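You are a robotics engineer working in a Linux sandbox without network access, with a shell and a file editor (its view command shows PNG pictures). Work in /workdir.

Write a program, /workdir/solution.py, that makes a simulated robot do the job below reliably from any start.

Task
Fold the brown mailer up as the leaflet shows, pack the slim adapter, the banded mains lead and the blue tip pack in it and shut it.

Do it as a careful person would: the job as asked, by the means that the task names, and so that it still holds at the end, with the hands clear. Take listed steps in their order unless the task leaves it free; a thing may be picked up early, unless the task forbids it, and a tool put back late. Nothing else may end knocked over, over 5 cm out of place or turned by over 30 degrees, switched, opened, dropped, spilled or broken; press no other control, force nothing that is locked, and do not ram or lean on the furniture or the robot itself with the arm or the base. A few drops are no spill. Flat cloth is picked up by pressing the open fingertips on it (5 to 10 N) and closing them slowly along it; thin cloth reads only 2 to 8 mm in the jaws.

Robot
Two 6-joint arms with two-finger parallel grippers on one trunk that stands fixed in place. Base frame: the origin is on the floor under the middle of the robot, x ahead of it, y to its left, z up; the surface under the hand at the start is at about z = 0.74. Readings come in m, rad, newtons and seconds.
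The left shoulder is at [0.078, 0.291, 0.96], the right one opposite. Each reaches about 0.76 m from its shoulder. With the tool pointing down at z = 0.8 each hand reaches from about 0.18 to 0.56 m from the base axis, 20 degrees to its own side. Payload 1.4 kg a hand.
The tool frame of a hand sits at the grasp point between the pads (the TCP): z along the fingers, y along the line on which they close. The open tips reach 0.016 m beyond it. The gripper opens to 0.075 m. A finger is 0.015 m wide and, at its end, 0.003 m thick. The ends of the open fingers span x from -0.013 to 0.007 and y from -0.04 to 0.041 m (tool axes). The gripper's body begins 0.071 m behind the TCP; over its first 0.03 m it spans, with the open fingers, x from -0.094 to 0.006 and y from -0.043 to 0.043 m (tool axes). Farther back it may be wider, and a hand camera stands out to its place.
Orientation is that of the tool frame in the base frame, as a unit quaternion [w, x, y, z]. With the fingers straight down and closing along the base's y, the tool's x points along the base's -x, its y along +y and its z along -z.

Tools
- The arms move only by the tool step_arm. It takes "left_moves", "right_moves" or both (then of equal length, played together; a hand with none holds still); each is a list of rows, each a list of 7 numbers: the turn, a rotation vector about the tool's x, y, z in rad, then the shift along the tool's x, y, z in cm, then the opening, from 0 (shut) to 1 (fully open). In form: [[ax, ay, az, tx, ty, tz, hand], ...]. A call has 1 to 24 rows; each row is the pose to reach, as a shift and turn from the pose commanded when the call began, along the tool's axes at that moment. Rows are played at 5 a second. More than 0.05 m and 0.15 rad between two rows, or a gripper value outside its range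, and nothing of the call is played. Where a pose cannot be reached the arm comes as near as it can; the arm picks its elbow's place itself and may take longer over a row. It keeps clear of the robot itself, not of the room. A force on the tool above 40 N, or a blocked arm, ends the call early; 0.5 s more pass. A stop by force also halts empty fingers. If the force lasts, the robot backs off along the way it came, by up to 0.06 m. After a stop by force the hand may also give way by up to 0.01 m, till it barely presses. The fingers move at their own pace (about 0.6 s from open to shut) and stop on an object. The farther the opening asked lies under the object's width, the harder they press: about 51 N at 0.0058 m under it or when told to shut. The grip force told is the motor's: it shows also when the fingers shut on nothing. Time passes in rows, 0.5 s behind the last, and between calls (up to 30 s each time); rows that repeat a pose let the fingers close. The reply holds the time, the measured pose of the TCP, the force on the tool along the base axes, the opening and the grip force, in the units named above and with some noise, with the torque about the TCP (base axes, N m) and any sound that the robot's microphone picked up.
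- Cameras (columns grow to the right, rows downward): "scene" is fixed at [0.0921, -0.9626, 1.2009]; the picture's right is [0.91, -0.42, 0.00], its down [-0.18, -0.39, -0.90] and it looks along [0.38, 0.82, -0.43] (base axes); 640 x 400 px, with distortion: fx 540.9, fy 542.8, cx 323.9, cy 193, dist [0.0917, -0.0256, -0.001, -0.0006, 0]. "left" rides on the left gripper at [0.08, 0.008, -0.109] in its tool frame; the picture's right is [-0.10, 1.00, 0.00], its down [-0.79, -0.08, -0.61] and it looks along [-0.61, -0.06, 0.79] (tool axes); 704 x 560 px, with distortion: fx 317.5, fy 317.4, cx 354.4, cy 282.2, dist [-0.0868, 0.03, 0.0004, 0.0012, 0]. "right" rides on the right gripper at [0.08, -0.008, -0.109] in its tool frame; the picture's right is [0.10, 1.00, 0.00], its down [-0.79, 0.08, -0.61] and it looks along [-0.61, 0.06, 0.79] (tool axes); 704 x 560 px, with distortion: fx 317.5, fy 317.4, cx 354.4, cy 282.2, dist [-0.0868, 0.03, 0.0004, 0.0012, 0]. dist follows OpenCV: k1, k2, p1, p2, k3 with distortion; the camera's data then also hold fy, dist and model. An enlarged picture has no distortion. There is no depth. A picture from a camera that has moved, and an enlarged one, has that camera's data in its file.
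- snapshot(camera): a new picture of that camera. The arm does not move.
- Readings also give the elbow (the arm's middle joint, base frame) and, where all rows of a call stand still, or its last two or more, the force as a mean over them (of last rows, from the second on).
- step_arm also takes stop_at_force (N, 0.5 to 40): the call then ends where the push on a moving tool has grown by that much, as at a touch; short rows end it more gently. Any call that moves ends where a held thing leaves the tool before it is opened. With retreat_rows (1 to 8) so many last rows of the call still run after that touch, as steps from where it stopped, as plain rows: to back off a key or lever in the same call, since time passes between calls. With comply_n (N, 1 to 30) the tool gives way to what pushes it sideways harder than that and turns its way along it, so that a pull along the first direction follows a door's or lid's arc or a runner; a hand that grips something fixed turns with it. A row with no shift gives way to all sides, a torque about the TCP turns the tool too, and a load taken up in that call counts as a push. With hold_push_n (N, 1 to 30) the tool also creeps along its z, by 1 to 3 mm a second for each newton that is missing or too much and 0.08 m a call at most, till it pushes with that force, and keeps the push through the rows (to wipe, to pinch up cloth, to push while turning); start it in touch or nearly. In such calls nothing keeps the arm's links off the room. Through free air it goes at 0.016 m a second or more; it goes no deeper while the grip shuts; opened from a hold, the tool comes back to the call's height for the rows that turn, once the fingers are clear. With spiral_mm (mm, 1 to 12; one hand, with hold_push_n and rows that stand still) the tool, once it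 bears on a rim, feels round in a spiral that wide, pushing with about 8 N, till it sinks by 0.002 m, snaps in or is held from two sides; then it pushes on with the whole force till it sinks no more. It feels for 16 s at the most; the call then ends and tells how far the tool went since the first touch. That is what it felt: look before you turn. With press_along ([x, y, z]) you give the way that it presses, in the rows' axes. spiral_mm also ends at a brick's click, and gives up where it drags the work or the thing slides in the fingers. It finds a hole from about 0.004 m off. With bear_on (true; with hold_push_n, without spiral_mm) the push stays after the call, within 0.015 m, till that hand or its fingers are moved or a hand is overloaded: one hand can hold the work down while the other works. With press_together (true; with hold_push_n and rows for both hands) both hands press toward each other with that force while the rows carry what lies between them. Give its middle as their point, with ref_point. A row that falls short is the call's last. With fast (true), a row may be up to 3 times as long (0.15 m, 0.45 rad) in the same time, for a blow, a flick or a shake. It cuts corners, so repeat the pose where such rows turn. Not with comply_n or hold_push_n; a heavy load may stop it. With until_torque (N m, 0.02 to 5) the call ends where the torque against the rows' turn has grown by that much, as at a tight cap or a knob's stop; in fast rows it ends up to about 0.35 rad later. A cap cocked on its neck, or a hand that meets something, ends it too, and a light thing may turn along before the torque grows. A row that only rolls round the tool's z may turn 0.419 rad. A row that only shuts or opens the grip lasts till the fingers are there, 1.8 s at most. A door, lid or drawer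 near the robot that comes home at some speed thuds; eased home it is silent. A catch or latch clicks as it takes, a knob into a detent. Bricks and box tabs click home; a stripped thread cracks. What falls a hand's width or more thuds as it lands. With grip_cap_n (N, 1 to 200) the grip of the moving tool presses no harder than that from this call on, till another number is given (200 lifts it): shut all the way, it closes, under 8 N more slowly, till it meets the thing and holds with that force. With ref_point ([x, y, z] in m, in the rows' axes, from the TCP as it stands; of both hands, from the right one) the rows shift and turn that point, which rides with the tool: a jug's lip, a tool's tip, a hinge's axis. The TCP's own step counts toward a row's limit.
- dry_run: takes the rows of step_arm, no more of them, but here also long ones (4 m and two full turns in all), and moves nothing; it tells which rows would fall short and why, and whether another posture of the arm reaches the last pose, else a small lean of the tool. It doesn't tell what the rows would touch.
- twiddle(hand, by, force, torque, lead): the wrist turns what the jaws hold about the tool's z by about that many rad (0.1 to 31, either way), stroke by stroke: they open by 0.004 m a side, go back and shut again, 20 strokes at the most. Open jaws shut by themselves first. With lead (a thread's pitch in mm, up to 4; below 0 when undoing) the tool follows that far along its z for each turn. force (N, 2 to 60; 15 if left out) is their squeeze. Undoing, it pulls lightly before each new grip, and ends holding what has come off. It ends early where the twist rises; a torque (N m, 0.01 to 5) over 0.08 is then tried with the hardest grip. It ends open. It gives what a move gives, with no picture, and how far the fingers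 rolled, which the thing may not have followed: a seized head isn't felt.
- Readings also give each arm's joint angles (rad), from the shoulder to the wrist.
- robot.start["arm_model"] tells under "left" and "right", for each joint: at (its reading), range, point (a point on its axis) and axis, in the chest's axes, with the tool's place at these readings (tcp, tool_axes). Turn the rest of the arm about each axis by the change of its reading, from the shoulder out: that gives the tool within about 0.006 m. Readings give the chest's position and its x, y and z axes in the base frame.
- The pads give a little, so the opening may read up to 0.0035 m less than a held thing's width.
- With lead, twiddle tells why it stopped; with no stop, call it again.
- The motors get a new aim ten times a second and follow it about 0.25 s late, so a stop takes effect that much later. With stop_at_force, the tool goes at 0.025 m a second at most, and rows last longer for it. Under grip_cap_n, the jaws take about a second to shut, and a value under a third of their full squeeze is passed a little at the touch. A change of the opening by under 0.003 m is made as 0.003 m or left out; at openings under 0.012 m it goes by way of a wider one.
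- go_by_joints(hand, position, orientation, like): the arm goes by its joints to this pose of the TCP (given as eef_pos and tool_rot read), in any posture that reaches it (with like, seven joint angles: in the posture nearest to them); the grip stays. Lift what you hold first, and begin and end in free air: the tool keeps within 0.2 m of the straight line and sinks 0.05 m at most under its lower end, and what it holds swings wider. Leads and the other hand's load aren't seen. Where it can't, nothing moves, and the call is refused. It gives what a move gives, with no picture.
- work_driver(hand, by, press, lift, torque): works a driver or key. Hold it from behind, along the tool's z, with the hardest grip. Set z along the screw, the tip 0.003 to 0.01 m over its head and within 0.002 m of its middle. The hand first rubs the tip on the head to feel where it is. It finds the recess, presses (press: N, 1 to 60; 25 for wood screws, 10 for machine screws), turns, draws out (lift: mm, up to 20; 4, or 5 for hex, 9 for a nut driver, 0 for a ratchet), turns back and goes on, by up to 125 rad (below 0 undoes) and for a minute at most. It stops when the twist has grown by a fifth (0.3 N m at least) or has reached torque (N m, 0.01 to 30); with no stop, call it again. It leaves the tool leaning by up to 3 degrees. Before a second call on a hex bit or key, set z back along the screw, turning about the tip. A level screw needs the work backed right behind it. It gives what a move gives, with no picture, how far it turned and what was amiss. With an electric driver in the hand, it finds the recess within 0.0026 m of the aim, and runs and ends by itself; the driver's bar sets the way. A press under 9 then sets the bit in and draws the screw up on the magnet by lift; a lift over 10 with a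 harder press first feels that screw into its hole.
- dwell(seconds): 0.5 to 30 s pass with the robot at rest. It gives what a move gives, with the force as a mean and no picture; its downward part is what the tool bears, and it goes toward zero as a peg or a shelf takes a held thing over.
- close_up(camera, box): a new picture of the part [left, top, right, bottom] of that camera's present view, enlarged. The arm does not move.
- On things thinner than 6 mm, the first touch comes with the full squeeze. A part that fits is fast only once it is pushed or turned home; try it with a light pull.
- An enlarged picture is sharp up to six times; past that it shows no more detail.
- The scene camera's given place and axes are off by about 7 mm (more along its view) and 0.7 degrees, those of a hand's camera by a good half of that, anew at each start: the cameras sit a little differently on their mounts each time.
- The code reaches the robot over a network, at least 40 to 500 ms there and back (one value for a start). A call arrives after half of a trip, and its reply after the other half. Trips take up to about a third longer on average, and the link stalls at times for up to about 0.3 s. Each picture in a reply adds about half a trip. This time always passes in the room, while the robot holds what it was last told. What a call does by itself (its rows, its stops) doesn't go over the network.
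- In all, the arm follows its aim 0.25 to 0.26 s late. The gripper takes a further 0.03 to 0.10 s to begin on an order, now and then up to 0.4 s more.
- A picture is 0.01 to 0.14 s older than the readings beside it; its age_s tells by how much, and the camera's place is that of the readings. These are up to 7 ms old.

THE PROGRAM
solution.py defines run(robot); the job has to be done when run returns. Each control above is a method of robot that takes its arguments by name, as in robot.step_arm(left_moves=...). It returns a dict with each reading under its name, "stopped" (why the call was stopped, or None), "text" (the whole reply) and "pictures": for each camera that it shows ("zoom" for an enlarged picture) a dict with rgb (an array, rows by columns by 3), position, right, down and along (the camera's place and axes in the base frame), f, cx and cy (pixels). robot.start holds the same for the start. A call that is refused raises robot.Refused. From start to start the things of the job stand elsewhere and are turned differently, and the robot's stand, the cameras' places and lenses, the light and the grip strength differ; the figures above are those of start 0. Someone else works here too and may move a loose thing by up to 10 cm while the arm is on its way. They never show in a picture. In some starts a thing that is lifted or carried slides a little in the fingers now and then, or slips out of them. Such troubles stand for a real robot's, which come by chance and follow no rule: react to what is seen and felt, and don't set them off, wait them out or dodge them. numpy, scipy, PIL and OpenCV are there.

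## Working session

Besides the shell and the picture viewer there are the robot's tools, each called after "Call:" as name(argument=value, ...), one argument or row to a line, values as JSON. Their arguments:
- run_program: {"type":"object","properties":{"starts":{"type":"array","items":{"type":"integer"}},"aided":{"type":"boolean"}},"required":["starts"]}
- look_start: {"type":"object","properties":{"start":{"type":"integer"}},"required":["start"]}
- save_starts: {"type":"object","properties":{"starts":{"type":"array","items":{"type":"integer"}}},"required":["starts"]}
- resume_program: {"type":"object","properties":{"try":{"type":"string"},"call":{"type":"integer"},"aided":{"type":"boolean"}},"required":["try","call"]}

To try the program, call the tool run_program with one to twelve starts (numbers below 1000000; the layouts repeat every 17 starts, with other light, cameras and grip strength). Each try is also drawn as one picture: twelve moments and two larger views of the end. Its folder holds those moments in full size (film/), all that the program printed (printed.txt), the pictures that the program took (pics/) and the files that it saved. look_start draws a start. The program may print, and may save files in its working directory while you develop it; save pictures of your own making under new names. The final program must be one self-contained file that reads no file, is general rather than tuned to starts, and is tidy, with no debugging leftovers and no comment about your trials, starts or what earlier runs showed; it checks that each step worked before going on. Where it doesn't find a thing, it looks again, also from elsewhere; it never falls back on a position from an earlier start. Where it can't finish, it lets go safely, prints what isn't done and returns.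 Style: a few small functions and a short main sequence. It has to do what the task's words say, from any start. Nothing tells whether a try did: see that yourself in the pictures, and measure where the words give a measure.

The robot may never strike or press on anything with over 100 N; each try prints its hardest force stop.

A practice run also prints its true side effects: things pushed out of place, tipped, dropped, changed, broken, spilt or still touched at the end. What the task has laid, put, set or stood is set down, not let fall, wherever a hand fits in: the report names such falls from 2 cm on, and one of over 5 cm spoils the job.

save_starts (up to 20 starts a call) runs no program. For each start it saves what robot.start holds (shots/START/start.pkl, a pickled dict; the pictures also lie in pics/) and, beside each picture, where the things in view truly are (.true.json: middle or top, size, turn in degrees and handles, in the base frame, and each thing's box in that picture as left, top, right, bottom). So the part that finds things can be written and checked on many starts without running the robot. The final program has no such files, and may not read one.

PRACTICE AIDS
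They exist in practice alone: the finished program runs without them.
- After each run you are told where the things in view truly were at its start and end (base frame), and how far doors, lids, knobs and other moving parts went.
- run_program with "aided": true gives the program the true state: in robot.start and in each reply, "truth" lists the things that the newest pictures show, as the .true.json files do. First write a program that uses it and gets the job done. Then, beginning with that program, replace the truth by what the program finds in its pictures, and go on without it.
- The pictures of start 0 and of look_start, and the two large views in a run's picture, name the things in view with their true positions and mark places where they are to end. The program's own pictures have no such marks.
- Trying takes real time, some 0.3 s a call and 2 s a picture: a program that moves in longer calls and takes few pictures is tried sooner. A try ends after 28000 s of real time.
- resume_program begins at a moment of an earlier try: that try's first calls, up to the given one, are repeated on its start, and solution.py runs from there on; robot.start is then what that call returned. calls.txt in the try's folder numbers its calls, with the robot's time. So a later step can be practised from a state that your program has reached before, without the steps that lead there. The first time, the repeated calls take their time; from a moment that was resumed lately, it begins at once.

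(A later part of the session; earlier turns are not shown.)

```bash
cd /workdir/runs; for r in 041 044 045 057 066; do echo "== $r"; cut -c1-170 ${r}_start0/printed.txt | head -42; done; grep -l "def main" */solution.py | xargs grep -l "fear(A,[RL]_" | tr '\n' ' '; cat 063_start0/calls.txt | head -3
```

```text
== 041
   B [0.387, -0.002, 0.742] -89.4
   30 right inner wall touch [173.6   1.6   1.8] [248.5   0.6  -1.8] w 0.0746 0.1 -0.0
   31 right inner wall land [173.7  -0.6  -1.6] [248.7  -1.2  -4.4] w 0.0742 0.1 -0.0
   32 right inner wall grip [172.2  -2.8  -1.3] [247.1  -3.1  -3.7] w 0.0702 7.4 0.2
   33 right inner wall up [172.3  -0.9  -2. ] [225.8  -0.7  43.4] w 0.0621 6.9 39.1
35 74s off r(178.7,1.7,67.0) P(-1,-0,1) :: box -0,0,2 y-89 t0 | Rin 13 | Rtop -1
   37 right back ear touch [85.5 89.6  3.8] [160.4  89.6  -0.4] w 0.0749 0.0 0.2
   38 right back ear land [86.1 85.4 -2. ] [161.1  85.4  -4.6] w 0.0747 0.1 0.2
   39 right back ear grip [85.8 84.8 -1.9] [160.8  84.8  -4.3] w 0.0724 3.4 0.3
   40 right back ear up [86.9 80.2 -8. ] [146.5  81.7  33.1] w 0.0449 0.1 7.6
42 89s off r(95.2,91.1,67.4) P(-1,0,-1) :: box -3,0,2 y-89 t0 | RBear 9 | Rtop -1 | Rin 13
   B [0.387, 0.001, 0.742] -89.2
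   45 left inner wall touch [173.1  -1.2   4.5] [248.   -1.5   1. ] w 0.0745 0.0 -0.0
   46 left inner wall land [174.3  -1.5   2.6] [249.3  -2.3   0.3] w 0.074 0.1 -0.0
   47 left inner wall grip [175.6  -2.1   2.5] [250.6  -2.7   1.7] w 0.066 10.3 1.6
   48 left inner wall up [176.6  -4.2   2.4] [226.2  -3.1  45.9] w 0.0617 6.7 43.1
50 107s off l(178.8,-0.7,69.6) P(-1,0,-1) :: box -1,-1,2 y-89 t0 | Lin 16 | Ltop -1 | Rin 13 | Rtop -1 | RBear 9
   52 left back ear touch [89.5 88.   5.4] [164.5  87.5   2.3] w 0.0747 0.0 0.1
   53 left back ear land [90.9 86.   2.6] [165.9  85.7   0.9] w 0.0746 0.0 0.1
   54 left back ear grip [90.  85.1  2. ] [165.   84.7   0.6] w 0.0693 8.7 0.1
   55 left back ear up [91.4 84.9  0.5] [148.2  85.6  40.2] w 0.0562 2.8 35.9
57 121s off l(94.4,88.6,68.0) P(-1,1,-2) :: box 1,-1,2 y-89 t0 | LBear 12 | Ltop -1 | Lin 16 | Rin 13 | Rtop -1
   B [0.386, 0.0, 0.742] -89.2
   60 front wall touch [ 58.2 -60.4   3.1] [  58.5 -135.3   -0.9] w 0.0747 0.0 0.0
   61 front wall land [ 58.  -63.8  -0.1] [  58.  -138.7   -2.7] w 0.0745 0.1 0.0
   62 front wall grip [ 59.4 -66.1  -1.5] [  59.4 -141.1   -2.6] w 0.0663 11.9 0.3
   63 front wall up [ 61.9 -63.9  -0.8] [  61.2 -119.1   35.9] w 0.064 10.6 35.7
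65 139s off r(60.6,-64.1,67.6) P(-0,1,1) :: box -0,-1,2 y-89 t0 | F 11 | Lin 16 | Ltop -1 | Rtop -1 | Rin 13 | RBear 10
   look pinched box -0,-1,2 y-89 t0 | F 11 | Lin 16 | Rtop -1 | Ltop -1 | Rin 13 | RBear 10
   B [0.385, 0.0, 0.742] -89.4
== 044
   B [0.385, 0.0, 0.742] -89.4
70 148s down r(39.4,-136.3,4.8) P(-1,1,-3) l(37.0,8.2,-0.1) P(-1,0,-23) :: box -0,0,1 y-89 t0 | F 11 | LBear 12 | Lin 16
71 150s in r(39.5,-125.4,5.4) P(-1,3,-3) :: box -0,0,1 y-89 t0
72 151s ft2 r(39.7,-120.6,18.2) P(1,1,3) l(37.5,5.5,-1.1) P(-1,-2,-23) :: box -0,0,1 y-89 t0 | F 22
      21.7 [ 0.4621 -3.9047 -3.9   ]
73 153s ft2 r(39.8,-117.0,26.1) P(2,2,3) l(37.3,5.6,-1.0) P(-1,-2,-23) :: box -0,0,1 y-89 t0 | F 29
      28.9 [-0.9378 -3.8911 -5.1   ]
74 154s ft3 r(40.4,-112.0,33.8) P(1,3,2) l(37.6,4.9,-1.2) P(-1,-2,-23) :: box -0,0,1 y-89 t0 | F 36
      36.0 [-0.8339 -3.4921 -5.4   ]
75 156s ft4 r(40.7,-105.4,41.7) P(1,4,2) l(38.0,4.4,-1.0) P(-1,-3,-24) :: box -0,0,1 y-89 t0 | F 45
      44.6 [-0.6582 -5.9939 -4.9   ]
76 158s ft5 r(40.8,-94.5,49.8) P(1,4,3) l(38.2,3.9,-1.1) P(-1,-4,-24) :: box -0,0,1 y-89 t0 | F 56
      56.2 [-0.2514 -5.2978 -2.8   ]
77 159s ft5 r(40.1,-76.6,57.5) P(-0,4,-0) l(38.2,4.2,-1.0) P(-1,-3,-24) :: box -0,0,1 y-89 t0 | F 75 | RBear 10
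      75.0 [ 2.6271 -7.5259  0.4   ]
78 161s ft5 r(40.0,-57.9,59.9) P(-1,5,-2) l(38.2,4.2,-1.0) P(-1,-3,-24) :: box -0,0,1 y-89 t0 | F 94
      94.2 [ 2.7319 -7.0269  0.    ]
79 163s ft5 r(40.0,-42.2,56.2) P(-0,4,-2) l(38.0,4.3,-1.0) P(-1,-3,-24) :: box -0,0,1 y-89 t0 | F 111
      110.6 [ 2.431  -7.1239  1.7   ]
   look F box -0,0,1 y-89 t0 | F 111 | LBear 12 | RBear 10 | Lin 16
== 045
   B [0.385, 0.0, 0.741] -89.4
    72 F ft4 a22 r58 [1. 2. 4.] box -0,0,1 y-89 t0 | F 26 | LBear 12 | Lin 16
    73 F ft4 a36 r58 [1. 3. 3.] box -0,0,1 y-89 t0 | F 38
    74 F ft4 a47 r58 [1. 4. 2.] box -0,0,1 y-89 t0 | F 47
    75 F ft4 a58 r55 [-1.  6. -2.] box -0,0,1 y-89 t0 | F 58
    76 F ft4 a75 r53 [-1.  5. -2.] box -0,0,1 y-89 t0 | F 73 | RBear 10
    77 F ft4 a87 r50 [-0.  5. -2.] box -0,0,1 y-89 t0 | F 84
    78 F ft4 a100 r49 [-0.  5. -3.] box -0,0,1 y-89 t0 | F 98
    79 F ft4 a116 r49 [-2.  6. -5.] box -0,0,1 y-89 t0 | F 114
    80 F ft4 a121 r50 [-1.  5. -5.] box -0,0,1 y-89 t0 | F 119
81 164s F135 r(41.4,-13.4,48.3) P(-1,4,-8) :: box 0,1,1 y-89 t0 | F 137 | RFear -5 | LFear -5
82 166s F150 r(40.8,-7.1,39.9) P(-3,5,-13) :: box 0,1,1 y-89 t0 | F 146 | RFear -22 | LFear -22
83 167s F168 r(39.5,-2.7,27.9) P(-4,5,-18) :: box 0,1,1 y-89 t0 | F 156 | RFear -58 | LFear -58
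85 171s off r(47.3,-86.7,87.9) P(2,-3,5) :: box 0,1,1 y-89 t0 | F 85 | RFear -34 | LFear -34
   look F box 0,1,1 y-89 t0 | F 85 | RFear -34 | LFear -34 | LBear 13 | Lin 16
93 182s ear r(136.2,-81.3,29.7) P(-0,0,-1) :: box 0,1,1 y-89 t0 | RFear -37 | F 82 | Rin 13
94 184s ear r(133.5,-56.6,31.8) P(1,-1,2) :: box 0,1,1 y-89 t0
95 186s ear r(126.5,-40.4,30.1) P(1,-1,3) :: box 0,1,1 y-89 t0
96 187s ear r(102.3,-26.9,30.9) P(1,-0,1) :: box 0,1,1 y-89 t0
97 189s ear r(70.9,-26.4,30.7) P(-0,0,-0) :: box 0,1,1 y-89 t0
   look ear box 0,1,1 y-89 t0 | RFear -37 | F 82 | LBear 13 | LFear -34 | Rin 13 | Lin 16
99 191s ear r(66.8,-58.2,30.2) P(1,-0,1) :: box 0,1,1 y-89 t0 | RFear -34 | F 85
100 193s pinch r(66.3,-61.5,31.2) P(-0,0,0) :: box 0,1,1 y-89 t0 | F 90
0.0021
102 196s off r(65.5,-66.6,93.5) P(2,-1,4) :: box 0,1,1 y-89 t0 | F 85
   look ear box 0,1,1 y-89 t0 | LBear 13 | RFear -34 | F 85 | LFear -34 | Lin 16
== 057
   B [0.381, -0.002, 0.742] -88.1
184 339s F r(70.8,-58.8,49.9) P(-0,1,-0) :: box 2,3,2 y-86 t0 | LBear 88 | RFear 89 | LFear 90 | F 92 | B 88 | RBear 90 | Lin 16
   look F box 2,3,2 y-86 t0 | LBear 88 | RFear 89 | LFear 90 | F 92 | B 88 | RBear 90 | Lin 16
   look F box 2,3,2 y-86 t0 | LBear 88 | LFear 90 | B 88 | RFear 89 | Lin 16 | F 86
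189 350s down r(251.5,-11.0,5.5) P(-2,1,-1) l(102.2,26.4,38.7) P(-0,2,-22) :: box 2,4,2 y-86 t0 | Rin 13
190 352s in r(228.0,-11.2,7.7) P(-2,1,-0) :: box 2,3,2 y-86 t0 | Rin 18 | Rtop 2 | Rout 2
191 353s flap r(215.3,-10.9,42.2) P(-1,0,1) :: box 2,3,2 y-86 t0 | Rin 23 | Rtop 5 | Rout 12
192 355s flap r(187.1,-12.0,79.1) P(-1,0,1) :: box 1,2,2 y-87 t0 | Rin 28 | Rtop 8 | Rout 31
193 357s flap r(153.1,-10.6,100.4) P(-1,0,-0) :: box 1,1,2 y-88 t0 | LBear 89 | Rout 53
194 359s flap r(123.6,-10.1,110.5) P(-1,0,-1) :: box 0,1,2 y-88 t0 | Rin 26 | Rout 70
195 361s open r(120.2,-12.3,115.0) P(0,-1,1) :: box 0,0,2 y-88 t0 | Rtop 6 | Rin 24 | Rout 74
196 362s fork140 r(135.5,-12.7,51.8) P(-0,0,-0) r(98.4,-28.0,115.1) P(-0,0,-0) :: box 0,0,2 y-88 t0 | Rout 83
197 364s fork122 r(116.5,-15.5,51.7) P(-1,1,0) r(79.5,-30.6,115.2) P(-1,1,0) :: box -1,-1,2 y-89 t0 | LBear 91 | Rout 90
198 366s fork107 r(102.1,-15.2,53.0) P(-3,1,-1) r(65.6,-30.8,116.6) P(-3,1,-1) :: box -2,-4,2 y-91 t0 | LBear 92 | Rtop 10 | Rin 30
   look fork box -2,-4,2 y-91 t0 | LBear 93 | Rtop 10 | Rin 30 | LFear 90 | RFear 90 | Rout 90 | RBear 90
200 368s lam45 r(99.8,-19.4,47.4) P(-1,1,-3) r(47.8,-31.6,100.1) P(-1,1,-3) :: box -5,-7,1 y-93 t0 | Rtop 24 | LBear 95 | Rin 40
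0.075 0.1
201 370s lam30 r(101.3,-21.6,44.2) P(0,0,-2) r(40.3,-28.2,80.3) P(0,0,-2) :: box -5,-7,1 y-93 t0 | Rtop 36 | Rin 50 | Rwing 1
0.072 0.5
202 372s lam15 r(99.2,-20.8,44.8) P(-1,1,-4) r(35.9,-25.1,63.0) P(-1,1,-4) :: box -5,-7,1 y-93 t0 | Rin 53 | Rtop 50
0.066 0.5
203 374s lam4 r(99.0,-18.7,39.0) P(-0,0,-1) r(39.3,-20.3,44.4) P(-0,0,-1) :: box -5,-7,2 y-93 t0 | Rin 56 | Rtop 65
0.0592 1.1
204 376s lam2 r(98.9,-17.5,34.7) P(-1,2,-5) r(52.5,-18.2,37.3) P(-1,2,-5) :: box -5,-8,1 y-93 t0 | Rin 59 | Rtop 75
0.0463 0.7
205 378s lam0 r(101.5,-13.8,27.1) P(-0,2,-4) r(71.6,-13.8,27.5) P(-0,2,-4) :: box -5,-7,2 y-93 t0 | Rin 64 | Rout 89 | Rtop 92 | B 90
0.03 1.2
   look lam box -5,-7,2 y-93 t0 | Rin 64 | Rout 89 | LBear 95 | Rtop 92 | RFear 90 | RBear 90 | LFear 90 | B 90
207 381s shut r(95.9,-9.7,29.9) P(0,0,0) :: box -4,-5,2 y-92 t0 | Rin 109 | Rtop 71
0.0094 27.2
208 383s open r(95.3,-8.8,30.0) P(1,-0,0) :: box -4,-5,2 y-92 t0 | Rin 92 | LBear 94 | Rtop 69
   look rolled box -4,-5,2 y-92 t0 | Rout 89 | Rin 92 | LBear 94 | Rtop 69 | RFear 89 | RBear 90 | LFear 90 | B 91
== 066
   B [0.37, 0.004, 0.741] -95.0
230 423s lam55 l(103.5,-12.0,58.9) P(-5,1,-4) l(75.0,-21.2,99.1) P(-5,1,-4) :: box 2,-1,1 y-95 t0 | Ltop 12 | Lin 39
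   0.0502 1.5 [90.4, 12.3, 39.3]
231 424s lam48 l(103.2,-11.5,62.9) P(-4,0,-7) l(82.8,-16.7,85.4) P(-4,0,-7) :: box 3,-1,1 y-95 t0 | Ltop 21 | Lin 44
   0.0308 2.1 [90.4, 20.7, 44.3]
232 426s lam38 l(102.7,-12.3,65.0) P(-4,1,-12) l(87.3,-15.2,77.1) P(-4,1,-12) :: box 3,-1,1 y-95 t0 | Ltop 34 | Lin 55
   0.0198 5.2 [90.4, 33.8, 54.6]
233 428s lam22 l(102.7,-13.8,55.5) P(-1,-0,-9) l(87.7,-15.1,61.6) P(-1,-0,-9) :: box 3,-1,1 y-95 t0 | Ltop 98 | Lin 47
   0.0163 2.7 [90.2, 98.4, 47.2]
234 430s lam10 l(101.7,-13.5,44.7) P(-1,1,-12) l(85.0,-14.2,47.9) P(-1,1,-12) :: box 3,-1,1 y-95 t0 | Lin 61
   0.017 6.3 [90.3, 99.0, 60.9]
235 432s lam2 l(101.7,-21.7,16.6) P(0,1,-9) l(80.4,-21.8,17.3) P(0,1,-9) :: box 3,-1,1 y-95 t0 | Lin 83 | Lout 89 | Ltop 84 | LBear 90 | B 90
   0.0213 26.3 [89.2, 84.4, 82.7]
236 434s shut l(102.2,-21.1,16.4) P(1,2,-5) l(93.7,-21.1,16.5) P(1,2,-5) :: box 3,-1,1 y-95 t0 | Lin 107 | Ltop 73
   0.0085 51.5 [89.9, 72.9, 107.2]
   NOTE 238 ['heard: click, click']
238 438s lam-8 l(103.1,-22.0,16.1) P(1,1,-5) l(92.5,-21.8,15.1) P(1,1,-5) :: box 3,-1,1 y-95 t0 | Lout 90 | Lin 101 | Ltop 80
   0.0107 23.0 [90.4, 79.5, 100.8]
239 440s lam-15 l(106.6,-22.3,16.8) P(1,1,-3) l(90.6,-21.8,13.6) P(1,1,-3) :: box 4,-1,1 y-95 t0
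   0.0163 21.9 [90.4, 80.6, 99.7]
241 444s open l(116.4,-16.9,18.2) P(1,1,1) l(78.4,-17.1,18.6) P(1,1,1) :: box 4,0,1 y-95 t0 | Lin 99
   0.038 0.0 [89.7, 80.5, 98.8]
   look rolled box 4,0,1 y-95 t0 | LFear 90 | Rin 98 | Rout 90 | RFear 90 | Lout 90 | Lin 99 | Rtop 82 | Ltop 80 | LBear 90 | F 88 | B 90
047_start0/solution.py 055_start0/solution.py 056_start0/solution.py 1 4.6 s step_arm
2 7.1 s step_arm
3 10.7 s step_arm
```

```bash
cd /workdir; ls; ls dev; wc -l dev/*.py; cat dev/base1.py; cat dev/arm2.py
```

```text
dev
pics
runs
shots
solution.py
start0
a.txt
arm1.py
arm2.py
b.txt
base0.py
base1.py
cal0.pkl
cal0.py
cal1.py
cal2.py
cal_0.py
cam.py
exp.py
fake.py
fit0.py
fr.py
geo.py
kfit.py
kin0.py
lay.py
mean.npy
mk.sh
mont.py
pnp.py
showmean.py
t1.py
t2.py
t3.py
t4.py
t5.py
t6.py
t7.py
t8.py
tops.py
   44 dev/arm1.py
  102 dev/arm2.py
   13 dev/base0.py
   49 dev/base1.py
   22 dev/cal0.py
   23 dev/cal1.py
   14 dev/cal2.py
    2 dev/cal_0.py
   26 dev/cam.py
  256 dev/exp.py
   23 dev/fake.py
   74 dev/fit0.py
   21 dev/fr.py
  135 dev/geo.py
   15 dev/kfit.py
   15 dev/kin0.py
   17 dev/lay.py
   14 dev/mont.py
   10 dev/pnp.py
    8 dev/showmean.py
   19 dev/t1.py
   26 dev/t2.py
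    8 dev/t3.py
   23 dev/t4.py
   12 dev/t5.py
   18 dev/t6.py
   18 dev/t7.py
   16 dev/t8.py
   21 dev/tops.py
 1044 total
import time, pickle
import numpy as np
import cv2
from scipy.spatial.transform import Rotation as Rot
from PIL import Image
np.set_printoptions(precision=4,suppress=True,linewidth=200)
def q2R(q): return Rot.from_quat([q[1],q[2],q[3],q[0]]).as_matrix()
def R2q(R):
    q=Rot.from_matrix(R).as_quat(); return [float(q[3]),float(q[0]),float(q[1]),float(q[2])]
def rv(v): return cv2.Rodrigues(np.asarray(v,float))[0]
def logR(R): return Rot.from_matrix(R).as_rotvec()
DOWN=np.diag([-1.,1,-1])
def Rz(d): return rv([0,0,np.radians(d)])
def Ry(d): return rv([0,np.radians(d),0])
def Rx(d): return rv([np.radians(d),0,0])
def pose(p=(0,0,0),R=np.eye(3)):
    T=np.eye(4); T[:3,:3]=R; T[:3,3]=p; return T
inv=np.linalg.inv
SIDE={'left':1,'right':-1}
LO=np.array([-2.58,-1.535,.035,-1.535,.035,-2.059]); HI=np.array([3.01,2.059,3.054,1.535,3.106,2.059])
def fk(hand,q,frames=False):
    s=SIDE[hand]
    T1=pose([.06,.3*s,.96],rv([0,0,-s*q[0]]))
    T2=T1@pose([.02,0,0],rv([0,q[1],0]))
    T3=T2@pose([0,0,.264],rv([0,q[2]-np.pi/2,0]))
    T4=T3@pose([.245,0,.06],rv([0,q[3]-np.pi/2,0]))
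    T5=T4@pose([0,0,-.074],rv([s*(q[4]-np.pi/2),0,0]))
    T6=T5@pose([0,0,0],rv([0,0,s*q[5]]))
    T=T6@pose([-.044,0,-.1663],DOWN)
    return [T1,T2,T3,T4,T5,T6,T] if frames else T
def ik(hand,T):
    s=SIDE[hand]
    w=T[:3,:3]@[-.044,0,-.1663]+T[:3,3]-[.06,.3*s,.96]
    az=np.arctan2(w[1],w[0]); A=rv([0,0,-az]); w=A@w; R=A@T[:3,:3]; z=R[:,2]
    side=np.arcsin(np.clip(z[1],-1,1)); pitch=np.arctan2(-z[0],-z[2])
    x,h=w[0]-.02+.074*np.sin(pitch),w[2]+.074*np.cos(pitch)
    L1,L2=.264,np.hypot(.245,.06); d=np.hypot(x,h)
    c=(d*d-L1*L1-L2*L2)/(2*L1*L2)
    if abs(c)>1: return None
    e=np.arccos(c); q2=np.arctan2(x,h)-np.arctan2(L2*np.sin(e),L1+L2*np.cos(e))
    q3=e+np.arctan2(.06,.245); q4=pitch+np.pi-q2-q3
    M=(rv([0,pitch,0])@rv([side,0,0])).T@R@DOWN
    return np.array([-s*az,q2,q3,q4,np.pi/2+s*side,s*np.arctan2(M[1,0],M[0,0])])
def margin(hand,T):
    q=ik(hand,T)
    if q is None: return -9
    return min((q-LO).min(),(HI-q).min(),q[2]-.24)
def joints(r,hand): return np.delete(np.array(r[hand+'_joint angles'],float),2)
def read(r,hand): return pose(r[hand+'_eef_pos'],q2R(r[hand+'_tool_rot']))
def delta(x): return pose(x[:3],rv(x[3:6]))
def lerp(A,B,t):
    return pose(A[:3,3]+t*(B[:3,3]-A[:3,3]),A[:3,:3]@rv(t*logR(A[:3,:3].T@B[:3,:3])))
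FR=np.array([.0073,.0078,.008,.020,.020,.015]); FL=np.array([0,.0023,.0023,.006,0,0]); BIAS=np.array([0,-.0025,-.0045,0,0,0]); KP=np.array([80,80,80,10,10,10.])
TIP=np.array([0,0,.014,1])
def jac(h,q):
    F=fk(h,q,True); s=SIDE[h]; p=(F[6]@TIP)[:3]
    ax=[-s*F[0][:3,2],F[1][:3,1],F[2][:3,1],F[3][:3,1],s*F[4][:3,0],s*F[5][:3,2]]
    return np.array([[*np.cross(a,p-T[:3,3]),*a] for a,T in zip(ax,F)]).T
def six(f): return np.r_[f,0,0,0][:6]
def friction(h,q,F):
    T=fk(h,q,True); load=np.zeros(6)
    for k,c,m in((1,[0,0,.132,1],1.2),(2,[.13,0,.06,1],1.),(3,[.04,0,-.05,1],.4),(6,[-.03,0,-.11,1],.9)):
        for j in range(1,min(k,3)+1): load[j]+=np.cross((T[k]@c)[:3]-T[j][:3,3],[0,0,9.81*m])@T[j][:3,1]
    return FR+FL*np.abs(load+jac(h,q).T@F)
class Arms:
    def __init__(s,robot,cal,state=None):
        s.robot=robot; s.r=robot.start; s.cal=cal
        s.cmd={h:read(s.r,h) for h in SIDE}; s.grip={h:min(1.,s.r[h+'_gripper_width']/.075) for h in SIDE}
        s.goal={h:s.true(h) for h in SIDE}; s.dir={h:np.zeros(6) for h in SIDE}; s.force={h:np.zeros(6) for h in SIDE}
        s.log=[]; s.trace=[]; s.n=0; s.states={}
        if state: s.cmd,s.grip,s.goal,s.dir,s.n=state[:5]
        if state and len(state)>5: s.force={h:six(f) for h,f in state[5].items()}
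    def base(s,h):
        o=pose([.06,.3*SIDE[h],.96]); return o@delta(s.cal[h][:6])@inv(o)
    def q(s,h): return ik(h,read(s.r,h))
    def true(s,h): return s.base(h)@fk(h,s.q(h)+s.cal[h][6:12])
    def solve(s,h,T):
        T=inv(s.base(h))@T; q=ik(h,T); off=s.cal[h][6:12]
        if q is None: return None
        lo,hi=LO+off+.06,HI+off-.06; W=np.array([1,1,1,.03,.03,.03])
        if (q<lo).any() or (q>hi).any():
            print('   soft',h,np.round(np.maximum(lo-q,q-hi).clip(0),2))
            for _ in range(6):
                q=np.clip(q,lo,hi); free=(q>lo)&(q<hi); F=fk(h,q)
                q[free]+=np.linalg.lstsq((jac(h,q)*W[:,None])[:,free],W*np.r_[((T-F)@TIP)[:3],logR(T[:3,:3]@F[:3,:3].T)],rcond=None)[0]
        return q-off
    def push(s,h):
        """force that the tip exerts, from the joints' deflection"""
        q=s.q(h); fr=friction(h,q,s.force[h]); tau=KP*(ik(h,s.cmd[h])-q-BIAS-.5*fr*s.dir[h]); w=1/(KP*fr)
        return np.linalg.lstsq(jac(h,q)[:3].T*w[:,None],tau*w,rcond=None)[0]
    def call(s,name,**k):
        r=getattr(s.robot,name)(**k); s.n+=1
        if 'left_eef_pos' in r:
            s.r=r
            ex=[l for l in r['text'].split('\n') if not any(w in l[:32] for w in ('eef_pos','tool_rot','contact_force','mean force','ft_torque','gripper_','joint angles','_elbow','chest ','joints allow','stops so far')) and not l.startswith('t: ')]
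            if any(ex): print('   NOTE',s.n,ex)
        s.mark(); return r
    def mark(s): s.states[s.n]=(dict(s.cmd),dict(s.grip),dict(s.goal),dict(s.dir),s.n,dict(s.force))
    def move(s,paths,grip={},force={},step=.02,turn=.1,hold=1,least=1,relax=(),ramp=False,**opt):
        paths={h:(p if isinstance(p,list) else [p]) for h,p in paths.items()}
        N=max([len(p) for p in paths.values()]+[1])
        for h in {*force,*grip,*relax}-set(paths): paths[h]=[s.goal[h]]
        paths={h:p+p[-1:]*(N-len(p)) for h,p in paths.items()}
        goals=[]; prev=dict(s.goal)
        for i in range(N):
            n=least
            for h in paths:
                D=inv(prev[h])@paths[h][i]
                n=max(n,int(np.ceil(np.linalg.norm((D@TIP-TIP)[:3])/step)),int(np.ceil(np.linalg.norm(logR(D[:3,:3]))/turn)))
            o=pose(TIP[:3])
            goals+=[{h:lerp(prev[h]@o,paths[h][i]@o,(k+1)/n)@inv(o) for h in paths} for k in range(n)]
            prev.update({h:paths[h][i] for h in paths})
        rows=[]; cmd=dict(s.cmd); dr=dict(s.dir); qp={h:s.solve(h,s.goal[h]) for h in paths}
        for i,goal in enumerate(goals):
            new={}; m=1; t=(i+1)/len(goals); F={h:s.force[h]*(1-t)+t*six(force.get(h,s.force[h])) for h in paths}
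            for h in paths:
                q=s.solve(h,goal[h])
                if q is None or (q<LO).any() or (q>HI).any(): raise RuntimeError(f'unreachable {h} {i} {q} {goal[h][:3,3]}')
                dr[h]=s.dir[h]*(1-t) if h in relax else np.clip(dr[h]+(q-qp[h])/.003,-1,1); qp[h]=q
                new[h]=fk(h,np.clip(q+BIAS+friction(h,q,F[h])*dr[h]+jac(h,q).T@F[h]/KP,LO,HI)); D=inv(cmd[h])@new[h]
                m=max(m,int(np.ceil(np.linalg.norm(D[:3,3])/.048)),int(np.ceil(np.linalg.norm(logR(D[:3,:3]))/.145)))
            for j in range(m): rows.append(({h:lerp(cmd[h],new[h],(j+1)/m) for h in paths},goal,dict(dr),F))
            cmd.update(new)
        n=len(rows); g0=dict(s.grip); rows+=[rows[-1]]*hold
        s.grip.update(grip); G=lambda h,i:float(g0[h]+(s.grip[h]-g0[h])*(min(1,(i+1)/n) if ramp else 1))
        for a in range(0,len(rows),24):
            k={}; part=rows[a:a+24]
            for h in paths:
                Ci=inv(s.cmd[h]); k[h+'_moves']=[[*map(float,logR((Ci@c[0][h])[:3,:3])),*map(float,100*(Ci@c[0][h])[:3,3]),G(h,a+i)] for i,c in enumerate(part)]
            r=s.call('step_arm',**k,**opt)
            for a_,b_ in zip((s.cmd,s.goal,s.dir,s.force),part[-1]): a_.update(b_)
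            if r['stopped']:
                print('STOPPED',r['stopped'])
                for h in paths: s.cmd[h]=read(r,h); s.goal[h]=s.true(h)
            s.mark(); s.trace.append((s.n,dict(s.cmd),{k:v for k,v in r.items() if k not in('pictures','text')}))
            if r['stopped'] and 'held thing' in r['stopped']:
                return s.move({h:p[-1] for h,p in paths.items()},force=force,step=step,turn=turn,hold=hold)
            if r['stopped'] or 'out of reach' in r['text']: raise RuntimeError('stopped')
        return r
    def dry(s,paths):
        k={}
        for h,P in paths.items():
            Ci=inv(s.cmd[h]); k[h+'_moves']=[[*map(float,logR((Ci@c)[:3,:3])),*map(float,100*(Ci@c)[:3,3]),float(s.grip[h])] for c in P]
        return s.call('dry_run',**k)['text']
    def snap(s,cam,tag=''):
        r=s.call('snapshot',camera=cam); p=r['pictures'][cam]
        s.log.append(dict(tag=tag,cam=cam,pic=p,r={k:v for k,v in s.r.items() if k not in('pictures','text','arm_model')},cmd=dict(s.cmd),truth=r.get('truth')))
        return r
    def zoom(s,box,name,cam='scene'):
        r=s.call('close_up',camera=cam,box=box); Image.fromarray(r['pictures']['zoom']['rgb']).save(name+'.png'); return r
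    def save(s): pickle.dump(s.trace,open('trace.pkl','wb')); pickle.dump(s.log,open('log.pkl','wb')); pickle.dump(s.states,open('states.pkl','wb'))
```

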